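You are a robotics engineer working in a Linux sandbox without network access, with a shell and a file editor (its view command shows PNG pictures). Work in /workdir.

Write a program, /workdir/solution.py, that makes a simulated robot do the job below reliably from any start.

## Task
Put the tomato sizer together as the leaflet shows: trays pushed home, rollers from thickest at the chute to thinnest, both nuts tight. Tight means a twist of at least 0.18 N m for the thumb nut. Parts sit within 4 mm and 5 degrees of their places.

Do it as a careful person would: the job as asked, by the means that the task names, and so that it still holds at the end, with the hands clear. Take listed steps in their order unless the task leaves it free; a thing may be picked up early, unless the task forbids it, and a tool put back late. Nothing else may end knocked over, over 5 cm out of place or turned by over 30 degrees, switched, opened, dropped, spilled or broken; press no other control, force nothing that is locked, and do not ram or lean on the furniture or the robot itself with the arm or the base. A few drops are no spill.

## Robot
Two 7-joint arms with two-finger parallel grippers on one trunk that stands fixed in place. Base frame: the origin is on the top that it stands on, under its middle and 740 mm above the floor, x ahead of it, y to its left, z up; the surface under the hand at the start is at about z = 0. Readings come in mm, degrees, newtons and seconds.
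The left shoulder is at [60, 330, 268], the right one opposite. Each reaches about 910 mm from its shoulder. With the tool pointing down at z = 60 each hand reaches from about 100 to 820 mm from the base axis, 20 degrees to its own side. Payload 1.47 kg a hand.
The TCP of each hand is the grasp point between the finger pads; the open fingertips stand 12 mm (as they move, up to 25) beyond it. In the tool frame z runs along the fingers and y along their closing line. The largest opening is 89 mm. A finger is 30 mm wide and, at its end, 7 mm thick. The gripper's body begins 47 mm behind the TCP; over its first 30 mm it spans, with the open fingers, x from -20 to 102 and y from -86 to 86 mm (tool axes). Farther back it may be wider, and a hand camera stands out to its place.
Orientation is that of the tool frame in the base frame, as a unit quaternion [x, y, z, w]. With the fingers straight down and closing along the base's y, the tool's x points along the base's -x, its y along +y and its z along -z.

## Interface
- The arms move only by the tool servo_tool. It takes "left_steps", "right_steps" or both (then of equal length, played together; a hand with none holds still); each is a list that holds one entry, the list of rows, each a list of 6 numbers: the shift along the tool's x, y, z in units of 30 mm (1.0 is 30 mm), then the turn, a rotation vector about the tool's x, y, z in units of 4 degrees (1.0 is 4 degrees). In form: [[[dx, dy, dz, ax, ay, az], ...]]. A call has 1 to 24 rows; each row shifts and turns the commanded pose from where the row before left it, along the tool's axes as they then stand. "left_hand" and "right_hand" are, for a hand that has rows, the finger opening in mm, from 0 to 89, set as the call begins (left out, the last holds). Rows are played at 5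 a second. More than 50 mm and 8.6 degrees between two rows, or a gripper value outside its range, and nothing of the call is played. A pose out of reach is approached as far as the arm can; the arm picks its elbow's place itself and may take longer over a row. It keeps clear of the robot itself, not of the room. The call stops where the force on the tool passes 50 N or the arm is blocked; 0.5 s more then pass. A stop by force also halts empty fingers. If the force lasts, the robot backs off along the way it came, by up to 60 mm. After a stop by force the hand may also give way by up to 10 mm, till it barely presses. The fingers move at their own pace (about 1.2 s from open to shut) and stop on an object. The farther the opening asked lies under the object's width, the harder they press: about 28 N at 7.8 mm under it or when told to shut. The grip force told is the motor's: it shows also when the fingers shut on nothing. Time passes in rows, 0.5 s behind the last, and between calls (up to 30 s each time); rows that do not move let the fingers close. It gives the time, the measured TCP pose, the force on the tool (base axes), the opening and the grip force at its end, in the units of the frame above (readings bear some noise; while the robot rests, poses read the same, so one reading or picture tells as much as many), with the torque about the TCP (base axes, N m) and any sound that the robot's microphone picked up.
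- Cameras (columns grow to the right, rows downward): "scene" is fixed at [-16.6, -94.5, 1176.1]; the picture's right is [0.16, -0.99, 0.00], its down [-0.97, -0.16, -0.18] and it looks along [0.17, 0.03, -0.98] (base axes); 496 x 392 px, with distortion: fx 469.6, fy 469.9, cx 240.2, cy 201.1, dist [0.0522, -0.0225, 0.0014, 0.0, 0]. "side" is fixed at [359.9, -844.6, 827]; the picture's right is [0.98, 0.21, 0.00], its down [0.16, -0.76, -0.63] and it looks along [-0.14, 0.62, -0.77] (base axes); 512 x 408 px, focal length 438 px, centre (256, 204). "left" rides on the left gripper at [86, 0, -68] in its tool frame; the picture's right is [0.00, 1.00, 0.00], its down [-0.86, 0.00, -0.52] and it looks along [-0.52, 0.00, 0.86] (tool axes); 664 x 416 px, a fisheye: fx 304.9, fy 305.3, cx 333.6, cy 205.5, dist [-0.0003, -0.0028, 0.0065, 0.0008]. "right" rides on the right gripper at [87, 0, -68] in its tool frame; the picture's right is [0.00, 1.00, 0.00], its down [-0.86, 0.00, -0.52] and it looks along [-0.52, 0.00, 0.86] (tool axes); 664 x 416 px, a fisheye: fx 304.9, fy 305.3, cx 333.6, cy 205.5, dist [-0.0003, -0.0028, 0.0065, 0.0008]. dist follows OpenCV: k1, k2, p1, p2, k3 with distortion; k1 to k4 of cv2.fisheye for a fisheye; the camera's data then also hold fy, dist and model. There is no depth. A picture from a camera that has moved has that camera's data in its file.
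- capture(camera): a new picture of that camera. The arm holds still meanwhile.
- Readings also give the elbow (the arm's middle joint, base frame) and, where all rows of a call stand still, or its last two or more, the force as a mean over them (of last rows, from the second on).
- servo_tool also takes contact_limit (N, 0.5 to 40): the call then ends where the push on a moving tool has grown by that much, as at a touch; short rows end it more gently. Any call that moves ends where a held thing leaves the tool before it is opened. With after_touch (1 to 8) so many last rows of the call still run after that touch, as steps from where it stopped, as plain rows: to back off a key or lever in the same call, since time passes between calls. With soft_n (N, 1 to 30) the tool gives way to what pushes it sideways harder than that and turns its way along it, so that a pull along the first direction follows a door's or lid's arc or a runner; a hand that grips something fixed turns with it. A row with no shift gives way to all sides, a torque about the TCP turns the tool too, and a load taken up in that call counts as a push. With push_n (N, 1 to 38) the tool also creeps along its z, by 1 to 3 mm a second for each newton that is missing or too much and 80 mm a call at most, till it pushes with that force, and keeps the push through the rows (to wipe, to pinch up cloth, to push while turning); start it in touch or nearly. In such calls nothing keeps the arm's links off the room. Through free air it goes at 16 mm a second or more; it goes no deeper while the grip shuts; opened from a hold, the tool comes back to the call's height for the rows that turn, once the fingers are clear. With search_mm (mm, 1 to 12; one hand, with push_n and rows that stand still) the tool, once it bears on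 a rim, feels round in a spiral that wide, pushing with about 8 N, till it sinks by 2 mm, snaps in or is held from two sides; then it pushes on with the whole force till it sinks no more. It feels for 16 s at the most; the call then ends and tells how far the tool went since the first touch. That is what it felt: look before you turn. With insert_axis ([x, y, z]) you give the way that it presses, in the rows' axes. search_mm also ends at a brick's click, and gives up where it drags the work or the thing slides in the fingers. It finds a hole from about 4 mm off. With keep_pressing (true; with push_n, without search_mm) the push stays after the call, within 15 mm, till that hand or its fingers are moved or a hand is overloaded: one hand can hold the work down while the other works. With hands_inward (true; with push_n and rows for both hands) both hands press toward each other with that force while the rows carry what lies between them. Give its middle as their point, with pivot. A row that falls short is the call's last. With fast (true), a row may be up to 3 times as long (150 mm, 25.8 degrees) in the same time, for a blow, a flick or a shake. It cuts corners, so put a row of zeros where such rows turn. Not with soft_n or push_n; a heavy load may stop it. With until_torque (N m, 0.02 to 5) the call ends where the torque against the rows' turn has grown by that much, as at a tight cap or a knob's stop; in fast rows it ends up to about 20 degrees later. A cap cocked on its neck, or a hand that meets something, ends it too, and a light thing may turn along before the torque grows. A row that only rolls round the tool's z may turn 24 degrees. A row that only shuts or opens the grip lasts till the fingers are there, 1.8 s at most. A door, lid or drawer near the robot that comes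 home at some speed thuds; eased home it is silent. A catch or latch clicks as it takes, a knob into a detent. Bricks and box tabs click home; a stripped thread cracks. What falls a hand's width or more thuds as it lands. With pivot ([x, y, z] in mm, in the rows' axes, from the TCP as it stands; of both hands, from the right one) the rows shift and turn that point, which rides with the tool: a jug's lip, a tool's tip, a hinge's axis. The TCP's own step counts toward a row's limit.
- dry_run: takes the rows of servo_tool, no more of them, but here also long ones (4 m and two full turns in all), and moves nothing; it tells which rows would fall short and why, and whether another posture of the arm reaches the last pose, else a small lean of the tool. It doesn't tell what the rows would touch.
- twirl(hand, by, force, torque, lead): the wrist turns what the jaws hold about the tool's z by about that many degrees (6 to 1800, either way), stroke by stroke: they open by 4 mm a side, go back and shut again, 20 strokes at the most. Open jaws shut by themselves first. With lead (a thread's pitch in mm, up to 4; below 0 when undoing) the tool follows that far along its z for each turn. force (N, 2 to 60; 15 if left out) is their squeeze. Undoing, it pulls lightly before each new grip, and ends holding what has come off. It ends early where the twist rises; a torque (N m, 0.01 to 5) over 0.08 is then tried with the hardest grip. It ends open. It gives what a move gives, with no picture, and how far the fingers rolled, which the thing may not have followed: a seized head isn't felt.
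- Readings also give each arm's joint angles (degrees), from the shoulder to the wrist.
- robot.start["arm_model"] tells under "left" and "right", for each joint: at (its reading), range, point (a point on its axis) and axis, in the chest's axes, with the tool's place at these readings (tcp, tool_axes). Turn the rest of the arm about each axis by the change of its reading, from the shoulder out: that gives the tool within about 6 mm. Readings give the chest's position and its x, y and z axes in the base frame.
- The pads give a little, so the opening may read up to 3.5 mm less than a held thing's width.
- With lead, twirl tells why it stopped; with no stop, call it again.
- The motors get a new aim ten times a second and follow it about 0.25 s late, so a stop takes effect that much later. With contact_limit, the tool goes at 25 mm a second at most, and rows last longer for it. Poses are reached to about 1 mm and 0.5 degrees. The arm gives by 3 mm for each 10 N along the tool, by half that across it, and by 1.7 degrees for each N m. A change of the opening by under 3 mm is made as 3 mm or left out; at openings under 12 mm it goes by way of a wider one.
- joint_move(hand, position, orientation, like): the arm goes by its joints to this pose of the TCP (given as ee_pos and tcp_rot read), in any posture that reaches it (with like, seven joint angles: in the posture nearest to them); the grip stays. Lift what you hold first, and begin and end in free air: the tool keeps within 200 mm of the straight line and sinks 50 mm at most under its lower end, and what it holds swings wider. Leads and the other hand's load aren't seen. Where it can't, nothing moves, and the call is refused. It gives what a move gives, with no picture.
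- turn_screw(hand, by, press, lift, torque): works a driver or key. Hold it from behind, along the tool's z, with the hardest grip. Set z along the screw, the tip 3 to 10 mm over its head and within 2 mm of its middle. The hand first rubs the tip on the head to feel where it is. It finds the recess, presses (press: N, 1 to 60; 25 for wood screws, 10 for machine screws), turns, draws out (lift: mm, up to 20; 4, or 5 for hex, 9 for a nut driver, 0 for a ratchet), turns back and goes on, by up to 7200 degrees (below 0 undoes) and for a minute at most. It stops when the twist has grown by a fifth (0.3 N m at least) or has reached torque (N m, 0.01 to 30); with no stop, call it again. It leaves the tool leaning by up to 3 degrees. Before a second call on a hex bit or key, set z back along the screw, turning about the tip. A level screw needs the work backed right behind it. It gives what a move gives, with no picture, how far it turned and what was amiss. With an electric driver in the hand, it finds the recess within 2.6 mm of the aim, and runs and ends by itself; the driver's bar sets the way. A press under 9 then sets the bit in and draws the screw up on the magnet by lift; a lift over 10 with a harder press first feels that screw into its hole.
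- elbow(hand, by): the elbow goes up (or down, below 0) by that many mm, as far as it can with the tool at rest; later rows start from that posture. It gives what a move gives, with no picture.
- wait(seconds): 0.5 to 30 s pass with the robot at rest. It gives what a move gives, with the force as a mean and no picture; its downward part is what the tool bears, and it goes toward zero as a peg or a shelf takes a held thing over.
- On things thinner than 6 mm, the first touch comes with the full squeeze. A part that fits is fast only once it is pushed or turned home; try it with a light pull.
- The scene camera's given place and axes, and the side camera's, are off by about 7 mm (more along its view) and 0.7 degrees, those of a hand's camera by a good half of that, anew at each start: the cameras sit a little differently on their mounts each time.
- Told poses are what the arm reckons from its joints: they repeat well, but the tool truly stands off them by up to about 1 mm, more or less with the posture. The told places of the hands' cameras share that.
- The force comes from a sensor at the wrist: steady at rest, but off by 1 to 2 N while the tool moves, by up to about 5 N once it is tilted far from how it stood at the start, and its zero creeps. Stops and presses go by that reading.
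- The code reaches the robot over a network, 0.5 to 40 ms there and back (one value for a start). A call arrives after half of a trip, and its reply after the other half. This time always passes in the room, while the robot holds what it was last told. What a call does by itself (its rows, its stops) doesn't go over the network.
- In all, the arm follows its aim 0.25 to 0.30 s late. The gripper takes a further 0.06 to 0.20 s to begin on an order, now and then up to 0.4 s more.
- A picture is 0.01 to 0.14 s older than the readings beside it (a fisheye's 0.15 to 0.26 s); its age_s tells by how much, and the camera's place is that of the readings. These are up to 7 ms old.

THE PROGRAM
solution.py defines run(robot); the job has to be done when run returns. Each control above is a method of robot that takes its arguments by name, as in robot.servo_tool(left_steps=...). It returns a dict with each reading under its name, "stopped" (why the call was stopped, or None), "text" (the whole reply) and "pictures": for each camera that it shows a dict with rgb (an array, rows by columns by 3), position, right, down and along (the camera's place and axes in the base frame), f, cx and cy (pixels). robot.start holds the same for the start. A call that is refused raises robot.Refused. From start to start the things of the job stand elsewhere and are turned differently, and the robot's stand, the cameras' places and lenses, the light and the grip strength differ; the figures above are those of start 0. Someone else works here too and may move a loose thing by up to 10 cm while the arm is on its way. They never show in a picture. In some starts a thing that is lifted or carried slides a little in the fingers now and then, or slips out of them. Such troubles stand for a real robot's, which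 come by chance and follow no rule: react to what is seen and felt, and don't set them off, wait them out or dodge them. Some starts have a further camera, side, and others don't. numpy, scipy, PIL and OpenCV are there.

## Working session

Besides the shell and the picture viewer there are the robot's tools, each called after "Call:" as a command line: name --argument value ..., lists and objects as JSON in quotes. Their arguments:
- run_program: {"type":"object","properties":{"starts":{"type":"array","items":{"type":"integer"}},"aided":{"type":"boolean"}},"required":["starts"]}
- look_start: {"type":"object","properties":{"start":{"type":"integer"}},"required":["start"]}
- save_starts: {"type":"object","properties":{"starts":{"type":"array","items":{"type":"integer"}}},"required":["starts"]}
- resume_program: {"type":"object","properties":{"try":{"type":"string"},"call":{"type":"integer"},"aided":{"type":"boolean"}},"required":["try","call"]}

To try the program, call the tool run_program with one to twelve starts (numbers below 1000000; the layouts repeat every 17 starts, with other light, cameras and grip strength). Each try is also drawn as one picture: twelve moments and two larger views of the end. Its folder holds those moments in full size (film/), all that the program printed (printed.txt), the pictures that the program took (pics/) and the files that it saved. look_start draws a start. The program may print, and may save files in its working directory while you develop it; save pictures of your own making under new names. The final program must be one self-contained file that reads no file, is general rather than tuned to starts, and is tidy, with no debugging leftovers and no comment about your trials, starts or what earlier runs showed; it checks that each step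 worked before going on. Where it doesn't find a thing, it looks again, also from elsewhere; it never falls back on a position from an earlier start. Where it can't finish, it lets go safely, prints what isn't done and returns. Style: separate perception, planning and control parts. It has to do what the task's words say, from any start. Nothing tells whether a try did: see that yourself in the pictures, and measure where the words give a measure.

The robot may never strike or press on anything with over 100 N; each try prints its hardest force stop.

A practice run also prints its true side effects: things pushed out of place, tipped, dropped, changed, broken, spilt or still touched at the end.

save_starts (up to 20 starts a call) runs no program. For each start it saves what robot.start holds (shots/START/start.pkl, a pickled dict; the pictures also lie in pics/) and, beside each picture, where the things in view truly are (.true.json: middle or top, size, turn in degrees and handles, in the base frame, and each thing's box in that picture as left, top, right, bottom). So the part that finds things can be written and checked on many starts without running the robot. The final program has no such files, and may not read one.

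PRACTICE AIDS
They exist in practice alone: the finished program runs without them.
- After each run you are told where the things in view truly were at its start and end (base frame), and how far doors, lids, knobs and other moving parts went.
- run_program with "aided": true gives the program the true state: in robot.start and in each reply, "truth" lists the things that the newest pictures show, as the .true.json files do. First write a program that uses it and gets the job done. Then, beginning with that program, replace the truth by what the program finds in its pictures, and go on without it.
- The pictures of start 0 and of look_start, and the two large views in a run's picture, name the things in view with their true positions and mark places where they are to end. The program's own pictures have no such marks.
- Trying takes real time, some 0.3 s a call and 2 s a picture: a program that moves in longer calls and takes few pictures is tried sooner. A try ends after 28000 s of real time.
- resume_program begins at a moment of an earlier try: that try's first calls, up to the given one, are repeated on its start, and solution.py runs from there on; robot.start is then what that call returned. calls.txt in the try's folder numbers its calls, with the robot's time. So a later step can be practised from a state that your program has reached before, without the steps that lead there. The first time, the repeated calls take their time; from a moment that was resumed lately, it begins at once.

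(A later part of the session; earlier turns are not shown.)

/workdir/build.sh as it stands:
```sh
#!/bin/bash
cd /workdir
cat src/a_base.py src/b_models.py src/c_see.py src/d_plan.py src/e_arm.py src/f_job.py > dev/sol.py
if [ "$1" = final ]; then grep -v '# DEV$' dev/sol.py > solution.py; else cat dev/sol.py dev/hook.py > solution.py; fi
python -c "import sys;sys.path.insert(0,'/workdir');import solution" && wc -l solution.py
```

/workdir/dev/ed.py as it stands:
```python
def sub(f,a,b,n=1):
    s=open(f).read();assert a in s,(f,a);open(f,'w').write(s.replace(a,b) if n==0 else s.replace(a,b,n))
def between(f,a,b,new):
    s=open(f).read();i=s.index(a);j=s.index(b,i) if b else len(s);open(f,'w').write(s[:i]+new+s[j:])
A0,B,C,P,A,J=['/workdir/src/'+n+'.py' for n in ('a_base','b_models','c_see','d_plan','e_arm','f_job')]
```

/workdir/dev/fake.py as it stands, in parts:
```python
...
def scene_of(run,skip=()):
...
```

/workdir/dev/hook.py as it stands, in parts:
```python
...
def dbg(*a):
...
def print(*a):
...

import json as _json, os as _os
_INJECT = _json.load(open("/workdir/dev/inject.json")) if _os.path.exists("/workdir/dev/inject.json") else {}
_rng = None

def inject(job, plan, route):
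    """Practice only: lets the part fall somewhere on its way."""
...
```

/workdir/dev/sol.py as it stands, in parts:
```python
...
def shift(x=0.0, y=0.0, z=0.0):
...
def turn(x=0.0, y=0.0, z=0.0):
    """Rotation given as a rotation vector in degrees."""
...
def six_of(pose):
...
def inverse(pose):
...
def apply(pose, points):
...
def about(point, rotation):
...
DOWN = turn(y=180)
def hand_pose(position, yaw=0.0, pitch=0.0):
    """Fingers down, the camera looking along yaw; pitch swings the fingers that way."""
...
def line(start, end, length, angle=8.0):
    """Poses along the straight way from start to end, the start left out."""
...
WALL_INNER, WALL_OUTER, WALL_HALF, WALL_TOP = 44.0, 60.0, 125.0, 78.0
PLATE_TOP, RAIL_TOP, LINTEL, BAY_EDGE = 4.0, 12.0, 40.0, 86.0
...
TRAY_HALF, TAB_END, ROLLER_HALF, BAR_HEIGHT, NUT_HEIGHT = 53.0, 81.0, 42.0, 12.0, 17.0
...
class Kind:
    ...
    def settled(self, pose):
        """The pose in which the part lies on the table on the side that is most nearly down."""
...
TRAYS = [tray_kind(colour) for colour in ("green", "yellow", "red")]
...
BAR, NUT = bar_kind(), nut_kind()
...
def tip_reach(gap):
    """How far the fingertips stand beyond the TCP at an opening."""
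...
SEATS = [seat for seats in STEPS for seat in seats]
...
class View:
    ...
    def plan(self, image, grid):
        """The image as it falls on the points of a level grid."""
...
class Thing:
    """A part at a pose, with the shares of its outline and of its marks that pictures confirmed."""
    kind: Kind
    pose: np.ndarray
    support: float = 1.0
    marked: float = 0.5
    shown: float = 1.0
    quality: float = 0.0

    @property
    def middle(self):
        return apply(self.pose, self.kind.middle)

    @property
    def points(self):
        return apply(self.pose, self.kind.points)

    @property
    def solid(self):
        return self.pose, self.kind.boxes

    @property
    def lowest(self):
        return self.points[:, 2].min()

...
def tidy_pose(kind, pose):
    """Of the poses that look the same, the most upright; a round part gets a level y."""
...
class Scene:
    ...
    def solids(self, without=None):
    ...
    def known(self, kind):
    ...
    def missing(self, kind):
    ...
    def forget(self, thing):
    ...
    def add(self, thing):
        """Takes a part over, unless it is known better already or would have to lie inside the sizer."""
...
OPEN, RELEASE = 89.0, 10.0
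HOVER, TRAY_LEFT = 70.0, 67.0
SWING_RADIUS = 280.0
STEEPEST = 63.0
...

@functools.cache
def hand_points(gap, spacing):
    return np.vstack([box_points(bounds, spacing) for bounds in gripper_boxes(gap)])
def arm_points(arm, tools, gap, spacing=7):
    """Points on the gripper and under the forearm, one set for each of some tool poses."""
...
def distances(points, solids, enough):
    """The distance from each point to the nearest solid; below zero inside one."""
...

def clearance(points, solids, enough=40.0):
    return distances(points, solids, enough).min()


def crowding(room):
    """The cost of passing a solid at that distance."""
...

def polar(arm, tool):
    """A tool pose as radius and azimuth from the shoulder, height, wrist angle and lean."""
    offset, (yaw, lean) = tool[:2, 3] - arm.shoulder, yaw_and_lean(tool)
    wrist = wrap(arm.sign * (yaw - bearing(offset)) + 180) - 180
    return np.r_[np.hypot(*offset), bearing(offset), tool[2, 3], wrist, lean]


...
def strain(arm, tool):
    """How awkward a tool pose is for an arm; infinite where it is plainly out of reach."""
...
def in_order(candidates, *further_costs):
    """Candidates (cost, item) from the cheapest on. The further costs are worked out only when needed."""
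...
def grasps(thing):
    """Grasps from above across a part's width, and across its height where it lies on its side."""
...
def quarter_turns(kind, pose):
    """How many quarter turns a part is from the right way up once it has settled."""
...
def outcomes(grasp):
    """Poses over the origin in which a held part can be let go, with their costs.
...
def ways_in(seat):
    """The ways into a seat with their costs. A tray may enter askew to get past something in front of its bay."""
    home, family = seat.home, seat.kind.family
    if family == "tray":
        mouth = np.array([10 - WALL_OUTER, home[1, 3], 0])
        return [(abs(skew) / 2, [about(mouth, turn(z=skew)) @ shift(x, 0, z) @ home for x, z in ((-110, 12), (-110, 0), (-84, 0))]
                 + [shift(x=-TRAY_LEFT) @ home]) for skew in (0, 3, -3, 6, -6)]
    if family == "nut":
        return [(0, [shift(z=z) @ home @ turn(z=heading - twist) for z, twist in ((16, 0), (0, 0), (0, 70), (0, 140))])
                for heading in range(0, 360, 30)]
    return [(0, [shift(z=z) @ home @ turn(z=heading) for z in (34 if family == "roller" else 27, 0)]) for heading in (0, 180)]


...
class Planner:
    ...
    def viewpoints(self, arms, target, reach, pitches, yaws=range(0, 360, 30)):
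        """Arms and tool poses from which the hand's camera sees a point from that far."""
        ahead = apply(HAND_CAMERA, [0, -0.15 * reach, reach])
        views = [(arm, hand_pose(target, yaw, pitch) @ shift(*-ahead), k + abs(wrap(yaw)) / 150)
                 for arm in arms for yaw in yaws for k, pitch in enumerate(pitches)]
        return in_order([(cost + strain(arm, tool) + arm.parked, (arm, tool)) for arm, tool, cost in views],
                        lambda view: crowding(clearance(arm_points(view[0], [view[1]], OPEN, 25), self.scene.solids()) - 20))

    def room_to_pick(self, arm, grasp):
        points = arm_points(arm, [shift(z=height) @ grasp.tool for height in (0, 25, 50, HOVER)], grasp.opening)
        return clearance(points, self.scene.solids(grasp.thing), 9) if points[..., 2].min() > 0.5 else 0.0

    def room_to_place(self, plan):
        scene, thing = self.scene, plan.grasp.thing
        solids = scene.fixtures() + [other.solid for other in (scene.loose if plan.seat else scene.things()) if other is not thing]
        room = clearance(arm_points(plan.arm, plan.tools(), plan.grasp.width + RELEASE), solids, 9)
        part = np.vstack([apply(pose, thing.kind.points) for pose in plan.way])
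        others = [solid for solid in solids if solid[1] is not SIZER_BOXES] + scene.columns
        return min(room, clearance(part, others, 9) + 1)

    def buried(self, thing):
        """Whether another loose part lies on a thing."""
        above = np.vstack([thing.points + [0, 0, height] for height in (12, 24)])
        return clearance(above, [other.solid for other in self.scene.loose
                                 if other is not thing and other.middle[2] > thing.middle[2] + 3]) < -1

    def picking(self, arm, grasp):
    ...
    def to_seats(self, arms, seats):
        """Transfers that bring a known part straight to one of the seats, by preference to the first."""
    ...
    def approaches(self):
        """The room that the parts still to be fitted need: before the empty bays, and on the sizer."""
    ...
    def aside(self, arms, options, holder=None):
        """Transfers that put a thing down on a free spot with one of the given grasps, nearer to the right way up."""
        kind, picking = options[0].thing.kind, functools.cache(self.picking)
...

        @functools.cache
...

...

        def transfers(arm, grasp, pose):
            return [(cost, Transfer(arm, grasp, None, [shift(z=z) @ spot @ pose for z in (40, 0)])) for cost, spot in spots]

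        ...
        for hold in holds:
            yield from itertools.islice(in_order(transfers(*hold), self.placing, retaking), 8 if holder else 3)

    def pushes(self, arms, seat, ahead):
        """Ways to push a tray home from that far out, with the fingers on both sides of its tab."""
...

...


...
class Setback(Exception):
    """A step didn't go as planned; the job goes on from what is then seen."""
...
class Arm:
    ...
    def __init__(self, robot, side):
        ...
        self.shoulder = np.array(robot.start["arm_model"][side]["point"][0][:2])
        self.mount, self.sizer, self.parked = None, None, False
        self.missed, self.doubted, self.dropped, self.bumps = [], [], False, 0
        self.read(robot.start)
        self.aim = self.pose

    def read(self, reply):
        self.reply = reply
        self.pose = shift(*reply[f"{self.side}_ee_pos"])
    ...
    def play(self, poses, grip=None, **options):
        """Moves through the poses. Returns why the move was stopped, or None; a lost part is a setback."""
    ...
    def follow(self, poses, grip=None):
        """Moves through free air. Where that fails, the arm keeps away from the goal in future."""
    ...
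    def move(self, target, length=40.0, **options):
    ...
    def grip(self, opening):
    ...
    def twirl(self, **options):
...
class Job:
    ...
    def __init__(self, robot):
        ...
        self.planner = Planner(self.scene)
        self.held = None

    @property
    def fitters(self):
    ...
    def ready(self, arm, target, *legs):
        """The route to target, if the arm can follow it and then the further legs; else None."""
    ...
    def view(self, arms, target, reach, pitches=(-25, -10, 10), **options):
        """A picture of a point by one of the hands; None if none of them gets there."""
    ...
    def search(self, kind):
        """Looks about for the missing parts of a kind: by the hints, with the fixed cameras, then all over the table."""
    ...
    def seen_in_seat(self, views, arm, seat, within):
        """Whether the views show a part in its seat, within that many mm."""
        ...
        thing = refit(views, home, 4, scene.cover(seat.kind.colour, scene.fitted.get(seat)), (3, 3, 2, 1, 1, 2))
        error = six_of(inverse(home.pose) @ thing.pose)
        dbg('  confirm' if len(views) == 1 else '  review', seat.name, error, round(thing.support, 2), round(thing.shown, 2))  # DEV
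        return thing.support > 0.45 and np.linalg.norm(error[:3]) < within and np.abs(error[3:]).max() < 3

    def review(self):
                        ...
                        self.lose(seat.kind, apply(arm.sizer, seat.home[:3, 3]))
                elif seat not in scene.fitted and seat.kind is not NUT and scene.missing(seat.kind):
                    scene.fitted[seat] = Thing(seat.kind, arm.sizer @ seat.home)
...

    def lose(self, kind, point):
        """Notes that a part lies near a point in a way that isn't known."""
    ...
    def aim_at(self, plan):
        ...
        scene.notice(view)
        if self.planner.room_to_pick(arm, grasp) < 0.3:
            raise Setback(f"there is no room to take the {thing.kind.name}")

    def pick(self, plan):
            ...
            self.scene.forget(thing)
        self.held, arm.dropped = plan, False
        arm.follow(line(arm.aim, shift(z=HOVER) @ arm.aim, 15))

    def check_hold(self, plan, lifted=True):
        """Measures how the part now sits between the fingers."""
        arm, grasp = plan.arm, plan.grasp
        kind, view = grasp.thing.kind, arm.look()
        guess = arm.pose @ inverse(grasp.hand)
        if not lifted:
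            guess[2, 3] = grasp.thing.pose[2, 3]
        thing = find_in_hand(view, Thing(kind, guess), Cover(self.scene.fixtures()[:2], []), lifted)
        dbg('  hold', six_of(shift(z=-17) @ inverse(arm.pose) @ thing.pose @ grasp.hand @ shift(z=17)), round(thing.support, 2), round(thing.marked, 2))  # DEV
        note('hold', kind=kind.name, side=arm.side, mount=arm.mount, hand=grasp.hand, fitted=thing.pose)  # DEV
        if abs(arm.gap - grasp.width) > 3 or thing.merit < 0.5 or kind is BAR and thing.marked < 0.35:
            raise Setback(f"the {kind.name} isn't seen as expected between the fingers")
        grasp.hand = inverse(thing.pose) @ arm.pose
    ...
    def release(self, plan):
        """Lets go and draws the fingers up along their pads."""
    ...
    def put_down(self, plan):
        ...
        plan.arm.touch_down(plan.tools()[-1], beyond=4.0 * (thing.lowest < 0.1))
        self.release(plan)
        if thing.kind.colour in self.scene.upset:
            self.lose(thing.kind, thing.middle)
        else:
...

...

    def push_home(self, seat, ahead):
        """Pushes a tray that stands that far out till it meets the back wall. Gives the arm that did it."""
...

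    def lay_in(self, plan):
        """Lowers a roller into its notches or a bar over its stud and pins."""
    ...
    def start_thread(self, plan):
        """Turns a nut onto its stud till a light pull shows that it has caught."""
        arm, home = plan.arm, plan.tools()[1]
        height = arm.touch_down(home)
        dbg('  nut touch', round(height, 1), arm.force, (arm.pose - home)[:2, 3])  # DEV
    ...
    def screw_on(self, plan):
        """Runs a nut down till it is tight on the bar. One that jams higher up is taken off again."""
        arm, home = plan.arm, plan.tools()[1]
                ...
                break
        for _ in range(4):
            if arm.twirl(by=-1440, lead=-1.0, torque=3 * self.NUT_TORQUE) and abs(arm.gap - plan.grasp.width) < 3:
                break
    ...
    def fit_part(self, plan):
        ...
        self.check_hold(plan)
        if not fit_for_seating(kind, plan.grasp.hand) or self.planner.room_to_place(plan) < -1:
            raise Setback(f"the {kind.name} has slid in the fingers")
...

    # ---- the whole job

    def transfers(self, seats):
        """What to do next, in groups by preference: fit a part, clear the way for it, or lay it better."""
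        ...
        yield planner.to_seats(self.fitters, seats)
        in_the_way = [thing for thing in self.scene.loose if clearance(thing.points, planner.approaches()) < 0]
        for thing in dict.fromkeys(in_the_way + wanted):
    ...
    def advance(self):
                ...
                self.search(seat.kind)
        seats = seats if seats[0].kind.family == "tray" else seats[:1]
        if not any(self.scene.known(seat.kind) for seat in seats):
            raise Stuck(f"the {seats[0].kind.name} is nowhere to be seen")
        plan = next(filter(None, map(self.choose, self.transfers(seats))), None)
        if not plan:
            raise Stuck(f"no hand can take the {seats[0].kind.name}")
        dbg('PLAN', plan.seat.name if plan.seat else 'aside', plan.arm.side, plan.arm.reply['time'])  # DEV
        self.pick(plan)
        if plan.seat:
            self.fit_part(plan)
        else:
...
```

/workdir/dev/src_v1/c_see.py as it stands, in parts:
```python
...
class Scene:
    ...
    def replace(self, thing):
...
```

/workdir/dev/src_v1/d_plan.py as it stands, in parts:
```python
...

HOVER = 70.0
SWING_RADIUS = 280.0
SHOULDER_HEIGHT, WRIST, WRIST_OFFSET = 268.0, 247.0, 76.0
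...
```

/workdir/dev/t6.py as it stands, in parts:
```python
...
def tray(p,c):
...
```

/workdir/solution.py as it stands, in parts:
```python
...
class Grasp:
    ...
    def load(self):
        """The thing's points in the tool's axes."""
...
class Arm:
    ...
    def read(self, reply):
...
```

```bash
cd /workdir/dev && cat > e1.py <<'E'
from ed import *
# ---- planner
sub(P,'''HOVER, TRAY_LEFT = 70.0, 67.0
''','''HOVER = 70.0
''')
between(P,'''        return [(abs(skew) / 2, [about''','''    if family == "nut":
        return [(0, [shift(z=z) @ home @ turn(z=heading - twist)''','''        stations = [shift(x, 0, z) @ home for x, z in ((-110, 12), (-110, 0), (-86, 0))]
        return [(abs(skew) / 2 + (left - 67) / 8, [about(mouth, turn(z=skew)) @ pose for pose in stations] + [shift(x=-left) @ home])
                for skew in (0, 3, -3, 6, -6, 9, -9) for left in (67, 78)]
''')
between(P,'''    def room_to_pick''','''    def room_to_place''','''    def way_out(self, thing):
        """The shift that frees a part from the bays of the sizer before it is lifted; mostly none."""
        x, y, z = apply(inverse(self.scene.sizer), thing.points).T
        under = (abs(x) < WALL_OUTER + 2) & (abs(y) < BAY_EDGE) & (z < LINTEL) & (x.min() < -WALL_OUTER)
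        return shift(*-np.max(x[under] + WALL_OUTER + 5, initial=0) * self.scene.sizer[:3, 0])

    def room_to_pick(self, arm, grasp):
        tools = [shift(z=height) @ grasp.tool for height in (0, 25, 50, HOVER)] + [self.way_out(grasp.thing) @ grasp.tool]
        points = arm_points(arm, tools, grasp.opening)
        return clearance(points, self.scene.solids(grasp.thing), 9) if points[..., 2].min() > 0.5 else 0.0

''')
between(P,'''        @functools.cache
        def tipping_on''','''        def transfers(arm, grasp, pose)''','''        def tipping_on(plan):
            """How hard it will be to tip the part further where it lands."""
            landed = Thing(kind, tidy_pose(kind, kind.settled(plan.way[-1])))
            turns = quarter_turns(kind, landed.pose)
            useful = [grasp for grasp in grasps(landed) if any(quarter_turns(kind, pose) < turns for _, pose in outcomes(grasp))
                      ] if turns else []
            return min([8.0 * turns] + [self.picking(arm, grasp) for grasp in useful for arm in arms])

''')
sub(P,"self.placing, retaking), 8 if holder else 3)","self.placing, tipping_on), 8 if holder else 3)")
between(P,'''    def pushes(self''',None,'''    def in_bay(self, tray, seat):
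        """Whether a tray stands with its nose in its bay, so that it can be pushed home."""
        offset = six_of(inverse(self.scene.sizer @ seat.home) @ tray.pose)
        return offset[0] > -100 and abs(offset[1]) < 8 and np.abs(offset[3:]).max() < 9

    def pushes(self, arms, tray, seat):
        """Arms, openings and tool poses that push a tray home by its end wall: astride its tab, or shut beside it."""
        plans = []
        for arm, (aside, gap), heading, lean in itertools.product(arms, ((0, 26), (17, 0), (-17, 0)), (0, 180), (12, 0, -12, -22)):
            home = arm.sizer @ seat.home
            ahead = (home - tray.pose)[:3, 3] @ home[:3, 0]
            start, near, end = (pose @ shift(-TRAY_HALF - out, aside, 14) @ turn(y=-tilt) @ shift(x=-15) @ hand_pose([0, 0, tip_reach(gap)], heading)
                                for pose, out, tilt in ((tray.pose, 8, lean), (home, min(15, ahead + 5), 12), (home, 0, 12)))
            tools = [shift(z=45) @ start, start, near, end]
            plans.append(((12 - lean) / 24 + (gap == 0) + 2 * arm.parked + max(strain(arm, tool) for tool in tools), (arm, gap, tools)))

        def room(plan):
            arm, gap, (above, start, near, end) = plan
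            return crowding(clearance(arm_points(arm, [above, start, *line(start, near, 20), end], gap), self.scene.solids(tray), 9) + 1)

        return in_order(plans, room)
''')
# ---- job
sub(J,'''        self.held = None

    @property''','''        self.held, self.jammed = None, set()

    @property''')
sub(J,'''        error = six_of(inverse(home.pose) @ thing.pose)
        dbg('  confirm' if len(views) == 1 else '  review', seat.name, error, round(thing.support, 2), round(thing.shown, 2))  # DEV
        return thing.support > 0.45 and np.linalg.norm(error[:3]) < within and np.abs(error[3:]).max() < 3
''','''        error = np.linalg.norm(thing.ends - home.ends, axis=1).max()
        dbg('  confirm' if len(views) == 1 else '  review', seat.name, six_of(inverse(home.pose) @ thing.pose), round(error, 1), round(thing.support, 2), round(thing.shown, 2))  # DEV
        return thing.support > 0.45 and error < within
''')
sub(C,'''    @property
    def points(self):
        return apply(self.pose, self.kind.points)
''','''    @property
    def ends(self):
        return apply(self.pose, self.kind.middle + np.outer([-0.5, 0.5], [self.kind.size[0], 0, 0]))

    @property
    def points(self):
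        return apply(self.pose, self.kind.points)
''')
sub(J,"seat.kind is not NUT and scene.missing(seat.kind):",'seat.kind.family in ("roller", "bar") and scene.missing(seat.kind):')
sub(J,'''        self.held, arm.dropped = plan, False
        arm.follow(line(arm.aim, shift(z=HOVER) @ arm.aim, 15))
''','''        self.held, arm.dropped = plan, False
        self.lift(plan)

    def lift(self, plan):
        """Raises a part that has just been gripped. One that is caught on something is left lying."""
        arm, thing, low = plan.arm, plan.grasp.thing, plan.arm.aim
        free = self.planner.way_out(thing) @ low
        if arm.play(line(low, free, 4) + line(free, shift(z=20) @ free, 5), contact_limit=12):
            arm.move(low, 4, contact_limit=12)
            self.release(plan)
            self.lose(thing.kind, thing.middle)
            arm.missed.append(low)
            raise Setback(f"the {thing.kind.name} is caught on something")
        arm.follow(line(arm.aim, shift(z=HOVER) @ free, 15))
''')
between(J,'''    def push_home(self''','''    def lay_in''','''    def push_home(self, tray, seat):
        """Pushes a tray that stands in its bay till it meets the back wall. Gives the arm that did it."""
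        for arm, gap, (above, start, near, home) in itertools.islice(self.planner.pushes(self.fitters, tray, seat), 12):
            route = self.ready(arm, above, [start, near, home])
            dbg('  push try', arm.side, gap, polar(arm, start).round(), bool(route))  # DEV
            if not route:
                continue
            arm.follow(route, gap)
            if arm.move(start, 5, contact_limit=6):
                arm.missed.append(start)
                raise Setback(f"the fingers met something in front of the {seat.name}")
            inward = arm.sizer[:3, 0]
            arm.move(near, 4, contact_limit=15)
            for force in (12, 25):
                arm.move(shift(*5 * inward) @ home, 2, contact_limit=force)
                short = (home - arm.pose)[:3, 3] @ inward
                dbg('  push', round(short, 1), arm.force, arm.reply['stopped'])  # DEV
                if short < 1.5:
                    break
            back = shift(*-min(15, np.linalg.norm((arm.aim - start)[:3, 3])) * inward) @ arm.aim
            arm.follow(line(arm.aim, back, 8) + line(back, shift(z=HOVER) @ back, 20))
            if short < 2.5:
                return arm
            break
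        self.jammed.add(seat)
        raise Setback(f"the {seat.name} can't be pushed home")

''')
between(J,'''        arm, home = plan.arm, plan.tools()[1]
        self.start_thread(plan)''','''        for _ in range(4):
            if arm.twirl(by=-1440''','''        arm, home, rolled = plan.arm, plan.tools()[1], 0.0
        self.start_thread(plan)
        for _ in range(8):
            stopped = arm.twirl(by=1440, lead=1.0, torque=self.NUT_TORQUE)
            rolled += arm.rolled
            dbg('  twirl', (arm.pose - home)[:3, 3], rolled, stopped)  # DEV
            if "torque asked" in (stopped or ""):
                if rolled > 4 * 360:
                    return
                break
''')
sub(J,'''        arm, home, rolled = plan.arm, plan.tools()[1], 0.0
''','''        arm, rolled = plan.arm, 0.0
        home = plan.tools()[1]  # DEV
''')
sub(J,'''"""Runs a nut down till it is tight on the bar. One that jams higher up is taken off again."""''','''"""Runs a nut down till it is tight on the bar. One that jams in its first turns is taken off again."""''')
sub(A,'''        self.aim = self.pose
        return self.reply["stopped"]

    def look''','''        self.aim, self.rolled = self.pose, float(re.search(r"fingers rolled: (\\S+)", self.reply["text"])[1])
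        return self.reply["stopped"]

    def look''')
sub(A,"self.mount, self.sizer, self.parked = None, None, False","self.mount, self.sizer, self.parked, self.rolled = None, None, False, 0.0")
between(J,'''        try:
            self.release(plan)
            if kind.family == "tray":''','''    # ---- the whole job''','''        self.finish(seat, Thing(kind, plan.way[-1]), plan)

    def finish(self, seat, thing, plan=None):
        """Lets go of a part that is in its seat or (a tray) on its way in, and makes sure that it ends up home."""
        try:
            if plan:
                self.release(plan)
            arm = self.push_home(thing, seat) if seat.kind.family == "tray" else plan.arm
            arm.grip(OPEN)
            if not self.seen_in_seat([arm.look()], arm, seat, 8):
                raise Setback(f"the {seat.name} isn't seen in its place")
        except Setback:
            self.lose(thing.kind, thing.middle)
            raise
        self.scene.fitted[seat] = Thing(seat.kind, arm.sizer @ seat.home)

''')
sub(J,'''        seats = seats if seats[0].kind.family == "tray" else seats[:1]
''','''        seats = seats if seats[0].kind.family == "tray" else seats[:1]
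        for seat in seats:
            for thing in self.scene.known(seat.kind):
                if thing.kind.family == "tray" and self.planner.in_bay(thing, seat) and seat not in self.jammed:
                    self.scene.forget(thing)
                    return self.finish(seat, thing)
''')
sub(J,'''        self.pick(plan)
        if plan.seat:''','''        self.pick(plan)
        self.jammed = {seat for seat in self.jammed if seat.kind is not plan.grasp.thing.kind}
        if plan.seat:''')
E
python e1.py && cd .. && ./build.sh && cd dev && python t13.py 015_start11 | cut -c1-190 | sed 's/np.float64//g'
cat > t15.py <<'E'
from fake import *
for run in ('015_start11','015_start14'):
  for dy in (3,0,-3,-6,-10,-14):
    job=scene_of(run);S=job.scene;PL=job.planner
    D=shift(y=dy);S.rack=D@S.rack
    for t in S.loose:
        if t.kind.family=='roller': t.pose=D@t.pose
    for k in TRAYS[1:]: S.forget(S.known(k)[0])
    for seat in SEATS[1:3]: S.fitted[seat]=Thing(seat.kind,S.sizer@seat.home)
    t0=time.time();p=next(PL.to_seats(job.arms,SEATS[:1]),None)
    if not p: print(run,dy,None,round(time.time()-t0,1));continue
    S.forget(p.grasp.thing);q=next(PL.pushes(job.arms,Thing(TRAYS[0],p.way[-1]),SEATS[0]),None)
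    print(run,dy,round(time.time()-t0,1),'skew',six_of(inverse(S.sizer)@p.way[0])[5].round(),'left',apply(inverse(S.sizer@SEATS[0].home),p.way[-1][:3,3]).round(),'room',PL.room_to_place(p).round(1),six_of(p.grasp.hand@DOWN).round(),q and (q[0].side,q[1],six_of(inverse(S.sizer)@q[2][1]@DOWN).round()))
E
python t15.py
```

```text
2117 solution.py
== thumb nut 180 [310. 345.]
   1.1 ('left', 'aside', 'grasp slant', 28, 'w', (27.0), (45.0), '-> slant', 90, 'tool', 62, 'fall', (0.3), 'at', [461.0, 345.0], 'settles', 90)
   0.4 ('left', 'aside', 'grasp slant', 28, 'w', (27.0), (45.0), '-> slant', 0, 'tool', 62, 'fall', (6.2), 'at', [470.0, 345.0], 'settles', 0)
   1.3 ('left', 'seat', 'grasp slant', 0, 'w', (27.0), (45.0), '-> slant', 0, 'tool', 0, 'fall', (90.3), 'at', [402.0, -55.0], 'settles', 0)
== thumb nut 90 [310. 345.]
   0.7 ('left', 'aside', 'grasp slant', 28, 'w', (27.0), (45.0), '-> slant', 0, 'tool', 62, 'fall', (6.2), 'at', [430.0, 345.0], 'settles', 0)
   1.3 ('left', 'seat', 'grasp slant', 0, 'w', (27.0), (45.0), '-> slant', 0, 'tool', 0, 'fall', (90.3), 'at', [402.0, -55.0], 'settles', 0)
== thumb nut 90 [310. 345.]
   1.3 ('left', 'aside', 'grasp slant', 0, 'w', (17.0), (35.0), '-> slant', 90, 'tool', 0, 'fall', (0.3), 'at', [341.0, 345.0], 'settles', 90)
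   0.7 ('left', 'aside', 'grasp slant', 28, 'w', (27.0), (45.0), '-> slant', 0, 'tool', 62, 'fall', (6.2), 'at', [430.0, 345.0], 'settles', 0)
   1.4 ('left', 'seat', 'grasp slant', 0, 'w', (27.0), (45.0), '-> slant', 0, 'tool', 0, 'fall', (90.3), 'at', [402.0, -55.0], 'settles', 0)
== thumb nut 90 [310. 345.]
   2.0 ('left', 'aside', 'grasp slant', 0, 'w', (17.0), (35.0), '-> slant', 90, 'tool', 0, 'fall', (0.3), 'at', [350.0, 353.0], 'settles', 90)
   0.7 ('left', 'aside', 'grasp slant', 28, 'w', (27.0), (45.0), '-> slant', 0, 'tool', 62, 'fall', (6.2), 'at', [430.0, 345.0], 'settles', 0)
   1.4 ('left', 'seat', 'grasp slant', 0, 'w', (27.0), (45.0), '-> slant', 0, 'tool', 0, 'fall', (90.3), 'at', [402.0, -55.0], 'settles', 0)
== keeper bar 90 [ 270. -415.]
   0.4 ('right', 'aside', 'grasp slant', 0, 'w', (12.0), (30.0), '-> slant', 42, 'tool', 48, 'fall', (6.6), 'at', [310.0, -451.0], 'settles', 0)
   0.1 ('right', 'seat', 'grasp slant', 0, 'w', (16.0), (34.0), '-> slant', 0, 'tool', 0, 'fall', (78.3), 'at', [402.0, -55.0], 'settles', 0)
== green tray 90 [ 270. -335.]
   12.5 ('right', 'aside', 'grasp slant', 20, 'w', (50.0), (68.0), '-> slant', 0, 'tool', 20, 'fall', (0.3), 'at', [470.0, 345.0], 'settles', 0)
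   0.5 ('left', 'aside', 'grasp slant', 0, 'w', (28.0), (46.0), '-> slant', 0, 'tool', 0, 'fall', (0.3), 'at', [310.0, 385.0], 'settles', 0)
   0.4 ('right', 'aside', 'grasp slant', 10, 'w', (34.0), (52.0), '-> slant', 42, 'tool', 49, 'fall', (0.3), 'at', [269.0, -284.0], 'settles', 0)
   12.2 ('right', 'seat', 'grasp slant', 0, 'w', (50.0), (68.0), '-> slant', 0, 'tool', 0, 'fall', (4.3), 'at', [263.0, 3.0], 'settles', 0)
== green tray 180 [ 270. -335.]
   13.1 ('right', 'aside', 'grasp slant', 20, 'w', (50.0), (68.0), '-> slant', 0, 'tool', 20, 'fall', (0.3), 'at', [470.0, 345.0], 'settles', 0)
   0.5 ('left', 'aside', 'grasp slant', 0, 'w', (28.0), (46.0), '-> slant', 0, 'tool', 0, 'fall', (0.3), 'at', [310.0, 385.0], 'settles', 0)
   2.4 ('right', 'aside', 'grasp slant', 10, 'w', (50.0), (68.0), '-> slant', 120, 'tool', 61, 'fall', (9.6), 'at', [269.0, -310.0], 'settles', 90)
   0.5 ('right', 'aside', 'grasp slant', 20, 'w', (34.0), (52.0), '-> slant', 42, 'tool', 51, 'fall', (0.3), 'at', [268.0, -306.0], 'settles', 0)
   17.0 ('right', 'seat', 'grasp slant', 0, 'w', (50.0), (68.0), '-> slant', 0, 'tool', 0, 'fall', (4.3), 'at', [263.0, 3.0], 'settles', 0)
== thickest roller 0 [ 150. -135.]
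   0.5 ('right', 'seat', 'grasp slant', 0, 'w', (40.0), (58.0), '-> slant', 0, 'tool', 0, 'fall', (50.3), 'at', [350.0, 29.0], 'settles', 0)
== thinnest roller 0 [150. -95.]
   0.2 ('right', 'seat', 'grasp slant', 0, 'w', (22.0), (40.0), '-> slant', 0, 'tool', 0, 'fall', (59.3), 'at', [350.0, -139.0], 'settles', 0)
015_start11 3 7.8 skew 0.0 left [-67.  -0.   0.] room 2.1 [ -8.  -0.  36.   0. -20.   0.] ('left', 26, array([-157.,   58.,   39.,  -19.,   -0.,  179.]))
015_start11 0 10.1 skew 3.0 left [-67.  -0.   0.] room 2.4 [ -8.  -0.  36.   0. -20.   0.] ('left', 26, array([-157.,   58.,   39.,  -19.,   -0.,  179.]))
015_start11 -3 11.6 skew 6.0 left [-67.  -0.   0.] room 2.4 [ -8.  -0.  36.   0. -20.   0.] ('right', 0, array([-157.,   41.,   39.,  -19.,   -0.,  179.]))
015_start11 -6 12.2 skew 6.0 left [-67.  -0.   0.] room 1.5 [ -8.  -0.  36.   0. -20.   0.] ('right', 0, array([-157.,   41.,   39.,  -19.,   -0.,  179.]))
015_start11 -10 12.6 skew 9.0 left [-67.  -0.   0.] room 1.5 [ -4.   0.  37. -16.   0. 179.] ('right', 0, array([-157.,   41.,   39.,  -19.,   -0.,  179.]))
015_start11 -14 None 11.5
015_start14 3 2.4 skew 3.0 left [-67.  -0.   0.] room 5.5 [-18.   0.  37.  16.  -0. 179.] ('right', 26, array([-152.,   58.,   43.,    0.,   -0.,  180.]))
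015_start14 0 5.9 skew 6.0 left [-67.  -0.   0.] room 5.4 [-18.   0.  37.  16.  -0. 179.] ('right', 26, array([-152.,   58.,   43.,    0.,   -0.,  180.]))
015_start14 -3 6.2 skew 6.0 left [-67.  -0.   0.] room 5.2 [-18.   0.  37.  16.  -0. 179.] ('right', 26, array([-152.,   58.,   43.,    0.,   -0.,  180.]))
015_start14 -6 12.1 skew 9.0 left [-67.  -0.   0.] room 5.1 [-18.   0.  37.  16.  -0. 179.] ('right', 26, array([-152.,   58.,   43.,    0.,   -0.,  180.]))
015_start14 -10 15.2 skew 9.0 left [-67.  -0.   0.] room 4.2 [-18.   0.  37.  16.  -0. 179.] ('right', 26, array([-152.,   58.,   43.,    0.,   -0.,  180.]))
015_start14 -14 26.7 skew 9.0 left [-67.  -0.   0.] room 1.8 [-18.   0.  37.  16.  -0. 179.] ('right', 26, array([-152.,   58.,   43.,    0.,   -0.,  180.]))
```

```bash
cd /workdir/dev && cat > e2.py <<'E'
from ed import *
between(P,'''def clearance(points''','''def polar''','''def clearances(points, solids, enough=9.0):
    """How near some points come to each of the solids."""
    return np.array([distances(points, [solid], enough).min() for solid in solids] + [enough])


def crowding(rooms):
    """The cost of passing solids at these distances."""
    return np.inf if rooms.min() < 1.0 else ((8.0 - rooms).clip(0) ** 2).sum() / 10


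''')
sub(P,"crowding(clearance(arm_points(view[0], [view[1]], OPEN, 25), self.scene.solids()) - 20))","crowding(clearances(arm_points(view[0], [view[1]], OPEN, 25), self.scene.solids(), 30) - 20))")
sub(P,"return clearance(points, self.scene.solids(grasp.thing), 9) if points[..., 2].min() > 0.5 else 0.0","return clearances(points, self.scene.solids(grasp.thing)) if points[..., 2].min() > 0.5 else np.zeros(1)")
sub(P,"room = clearance(arm_points(plan.arm, plan.tools(), plan.grasp.width + RELEASE), solids, 9)","rooms = clearances(arm_points(plan.arm, plan.tools(), plan.grasp.width + RELEASE), solids)")
sub(P,"return min(room, clearance(part, others, 9) + 1)","return np.r_[rooms, clearances(part, others) + 1]")
sub(P,'''        return clearance(above, [other.solid for other in self.scene.loose
                                 if other is not thing and other.middle[2] > thing.middle[2] + 3]) < -1''','''        return clearances(above, [other.solid for other in self.scene.loose
                                  if other is not thing and other.middle[2] > thing.middle[2] + 3]).min() < -1''')
sub(P,"crowding(clearance(arm_points(arm, [above, start, *line(start, near, 20), end], gap), self.scene.solids(tray), 9) + 1)","crowding(clearances(arm_points(arm, [above, start, *line(start, near, 20), end], gap), self.scene.solids(tray)) + 1)")
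sub(J,"self.planner.room_to_pick(arm, grasp) < 0.3","self.planner.room_to_pick(arm, grasp).min() < 0.3")
sub(J,"self.planner.room_to_place(plan) < -1","self.planner.room_to_place(plan).min() < -1")
sub(J,"clearance(thing.points, planner.approaches()) < 0","clearances(thing.points, planner.approaches()).min() < 0")
E
python e2.py; grep -n "clearance(" ../src/*.py; cd .. && ./build.sh && cd dev && sed -i 's/PL.room_to_place(p).round(1)/np.sort(PL.room_to_place(p))[:3].round(1)/; s/(3,0,-3,-6,-10,-14)/(3,0,-3)/' t15.py && python t15.py
```

```text
2118 solution.py
015_start11 3 12.1 skew 9.0 left [-67.  -0.   0.] room [4.8 9.  9. ] [-26.   0.  37.  -0. -10.  -0.] ('left', 26, array([-157.,   58.,   39.,  -19.,   -0.,  179.]))
015_start11 0 14.4 skew 9.0 left [-67.  -0.   0.] room [1.8 9.  9. ] [-26.   0.  37.  -0. -10.  -0.] ('right', 0, array([-157.,   41.,   39.,  -19.,   -0.,  179.]))
015_start11 -3 14.3 skew 9.0 left [-67.  -0.   0.] room [2.4 2.7 9. ] [ -8.  -0.  36. -31.   0. 177.] ('right', 0, array([-157.,   41.,   39.,  -19.,   -0.,  179.]))
015_start14 3 3.4 skew 3.0 left [-67.  -0.   0.] room [5.5 5.8 9. ] [-18.   0.  37.  16.  -0. 179.] ('right', 26, array([-152.,   58.,   43.,    0.,   -0.,  180.]))
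015_start14 0 6.7 skew 6.0 left [-67.  -0.   0.] room [5.4 8.1 9. ] [-18.   0.  37.  16.  -0. 179.] ('right', 26, array([-152.,   58.,   43.,    0.,   -0.,  180.]))
015_start14 -3 9.7 skew 6.0 left [-67.  -0.   0.] room [5.2 5.4 9. ] [-18.   0.  37.  16.  -0. 179.] ('right', 26, array([-152.,   58.,   43.,    0.,   -0.,  180.]))
```

```bash
cd /workdir && python - <<'E'
s=open('dev/hook.py').read()
s=s.replace('''import json as _json, os as _os
_INJECT = _json.load(open("/workdir/dev/inject.json")) if _os.path.exists("/workdir/dev/inject.json") else {}
''','''_INJECT = {}
''')
open('dev/hook.py','w').write(s)
s=open('build.sh').read()
s=s.replace("> solution.py; fi","> solution.py; [ -n \"$1\" ] && echo \"_INJECT = $1\" >> solution.py; fi")
open('build.sh','w').write(s)
E
./build.sh; tail -3 solution.py
```

```text
2117 solution.py
        plan.arm.grip(OPEN)
        plan.arm.dropped = True
        raise Setback("dropped on purpose")
```

Call:
run_program --starts '[11,28,31]' --aided true

```text
start 11: the program ran to its end; ended at 1890 s after 931 calls; force stops 0; side effects: none; picture: runs/017_start11/film.png
truly, at the start (base frame, mm): catch tray middle [219.0, -307.0, 17.0], turned 46.0 degrees; catch tray middle [211.0, -471.0, 17.0], turned 62.0 degrees; catch tray middle [85.0, -104.0, 17.0], turned -103.0 degrees; thickest roller middle [176.0, 121.0, 30.0], turned -109.0 degrees; thick roller middle [215.0, 231.0, 30.0], turned -109.0 degrees; thin roller middle [157.0, 66.0, 30.0], turned -109.0 degrees; thinnest roller middle [195.0, 176.0, 30.0], turned -109.0 degrees; keeper bar middle [382.0, -380.0, 6.0], turned -104.0 degrees; keeper bar middle [471.0, -368.0, 6.0], turned 86.0 degrees; thumb nut middle [368.0, 318.0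, 9.0], turned 98.0 degrees; thumb nut middle [406.0, 226.0, 9.0], turned -90.0 degrees; leaflet middle [546.0, 11.0, 133.0], turned -92.0 degrees; roller rack middle [186.0, 148.0, 17.0], turned -109.0 degrees
truly, at the end (base frame, mm): catch tray middle [327.0, 4.0, 21.0], turned -90.0 degrees; catch tray middle [327.0, -55.0, 21.0], turned -90.0 degrees; catch tray middle [327.0, -113.0, 21.0], turned -90.0 degrees; thickest roller middle [350.0, 30.0, 70.0], turned -90.0 degrees; thick roller middle [351.0, -27.0, 70.0], turned -90.0 degrees; thin roller middle [349.0, -83.0, 70.0], turned -90.0 degrees; thinnest roller middle [350.0, -140.0, 70.0], turned -90.0 degrees; keeper bar middle [403.0, -55.0, 84.0], turned -90.0 degrees; keeper bar middle [298.0, -55.0, 84.0], turned 90.0 degrees; thumb nut middle [298.0, -55.0, 99.0], turned 4.0 degrees; thumb nut middle [402.0, -55.0, 99.0], turned 163.0 degrees; guide roller middle [215.0, 560.0, 25.0], turned -90.0 degrees; guide roller middle [215.0, 490.0, 25.0], turned -90.0 degrees; retaining cap middle [295.0, 560.0, 8.0], turned -90.0 degrees; retaining cap middle [295.0, 490.0, 8.0], turned -90.0 degrees; peel plate middle [375.0, 525.0, 36.0], turned -90.0 degrees
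Trying again: the fingers met something in front of the green tray.
Trying again: the fingers met something in front of the green tray.
Trying again: the fingers met something in front of the green tray.
Trying again: the fingers met something in front of the green tray.
Trying again: the fingers met something in front of the green tray.
Trying again: the fingers met something in front of the green tray.
Trying again: the fingers met something in front of the green tray.
Trying again: the fingers met something in front of the green tray.
Trying again: the fingers met something in front of the green tray.
Trying again: the fingers met something in front of the green tray.
Trying again: the fingers met something in front of the green tray.
Trying again: the fingers met something in front of the green tray.
Trying again: the fingers met something in front of the green tray.
Trying again: the fingers met something in front of the green tray.
The sizer is put together.

start 28: the program ran to its end; ended at 1264 s after 696 calls; force stops 1, the hardest at 50 N; side effects: none; picture: runs/017_start28/film.png
truly, at the start (base frame, mm): catch tray middle [219.0, -307.0, 17.0], turned 46.0 degrees; catch tray middle [211.0, -471.0, 17.0], turned 62.0 degrees; catch tray middle [85.0, -104.0, 17.0], turned -103.0 degrees; thickest roller middle [176.0, 121.0, 30.0], turned -109.0 degrees; thick roller middle [215.0, 231.0, 30.0], turned -109.0 degrees; thin roller middle [157.0, 66.0, 30.0], turned -109.0 degrees; thinnest roller middle [195.0, 176.0, 30.0], turned -109.0 degrees; keeper bar middle [382.0, -380.0, 6.0], turned -104.0 degrees; keeper bar middle [471.0, -368.0, 6.0], turned 86.0 degrees; thumb nut middle [368.0, 318.0, 9.0], turned 98.0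 degrees; thumb nut middle [406.0, 226.0, 9.0], turned -90.0 degrees; leaflet middle [546.0, 11.0, 133.0], turned -92.0 degrees; roller rack middle [186.0, 148.0, 17.0], turned -109.0 degrees
truly, at the end (base frame, mm): catch tray middle [327.0, 3.0, 21.0], turned -91.0 degrees; catch tray middle [327.0, -56.0, 21.0], turned -90.0 degrees; catch tray middle [5.0, -159.0, 17.0], turned -104.0 degrees; thickest roller middle [176.0, 121.0, 30.0], turned -109.0 degrees; thick roller middle [215.0, 231.0, 30.0], turned -109.0 degrees; thin roller middle [157.0, 66.0, 30.0], turned -109.0 degrees; thinnest roller middle [195.0, 176.0, 30.0], turned -109.0 degrees; keeper bar middle [382.0, -380.0, 6.0], turned -104.0 degrees; keeper bar middle [471.0, -368.0, 6.0], turned 86.0 degrees; thumb nut middle [368.0, 318.0, 9.0], turned 98.0 degrees; thumb nut middle [406.0, 226.0, 9.0], turned -90.0 degrees; guide roller middle [215.0, 560.0, 25.0], turned -90.0 degrees; guide roller middle [215.0, 490.0, 25.0], turned -90.0 degrees; retaining cap middle [295.0, 560.0, 8.0], turned -90.0 degrees; retaining cap middle [295.0, 490.0, 8.0], turned -90.0 degrees; peel plate middle [375.0, 525.0, 36.0], turned -90.0 degrees
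Trying again: the fingers met something above the red tray.
Trying again: the fingers met something in front of the green tray.
Trying again: the fingers met something in front of the green tray.
Trying again: the fingers met something in front of the green tray.
Trying again: the fingers met something in front of the green tray.
Trying again: the fingers met something in front of the green tray.
Trying again: the fingers met something in front of the green tray.
Trying again: the fingers met something in front of the green tray.
Trying again: the fingers met something in front of the green tray.
Trying again: the fingers met something in front of the green tray.
Trying again: the fingers met something in front of the green tray.
Trying again: the fingers met something in front of the green tray.
Trying again: the fingers met something in front of the green tray.
Trying again: the fingers met something in front of the green tray.
Trying again: the fingers met something in front of the green tray.
Trying again: the fingers met something in front of the green tray.
Trying again: the fingers met something in front of the green tray.
Giving up: no hand can take the red tray.
Not done: red tray, thickest roller, thick roller, thin roller, thinnest roller, back keeper bar, front keeper bar, back thumb nut, front thumb nut.

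start 31: the program ran to its end; ended at 1012 s after 393 calls; force stops 0; side effects: none; picture: runs/017_start31/film.png
truly, at the start (base frame, mm): catch tray middle [187.0, -518.0, 17.0], turned -95.0 degrees; catch tray middle [237.0, -699.0, 17.0], turned 57.0 degrees; catch tray middle [219.0, -309.0, 17.0], turned -164.0 degrees; thickest roller middle [182.0, -89.0, 30.0], turned -97.0 degrees; thick roller middle [197.0, 26.0, 30.0], turned -97.0 degrees; thin roller middle [175.0, -146.0, 30.0], turned -97.0 degrees; thinnest roller middle [189.0, -31.0, 30.0], turned -97.0 degrees; keeper bar middle [400.0, -572.0, 6.0], turned -90.0 degrees; keeper bar middle [588.0, -604.0, 6.0], turned -145.0 degrees; thumb nut middle [481.0, 55.0, 9.0], turned 147.0 degrees; thumb nut middle [350.0, 91.0, 9.0], turned 14.0 degrees; roller rack middle [186.0, -61.0, 17.0], turned -97.0 degrees
truly, at the end (base frame, mm): catch tray middle [377.0, -196.0, 21.0], turned -90.0 degrees; catch tray middle [377.0, -256.0, 21.0], turned -90.0 degrees; catch tray middle [377.0, -314.0, 21.0], turned -90.0 degrees; thickest roller middle [400.0, -172.0, 70.0], turned -90.0 degrees; thick roller middle [400.0, -228.0, 70.0], turned -90.0 degrees; thin roller middle [400.0, -283.0, 70.0], turned -90.0 degrees; thinnest roller middle [400.0, -338.0, 70.0], turned -90.0 degrees; keeper bar middle [452.0, -255.0, 84.0], turned 90.0 degrees; keeper bar middle [348.0, -256.0, 84.0], turned -90.0 degrees; thumb nut middle [452.0, -255.0, 99.0], turned -16.0 degrees; thumb nut middle [348.0, -255.0, 99.0], turned -58.0 degrees; guide roller middle [265.0, 360.0, 25.0], turned -90.0 degrees
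Trying again: the fingers met something in front of the red tray.
The sizer is put together.
```

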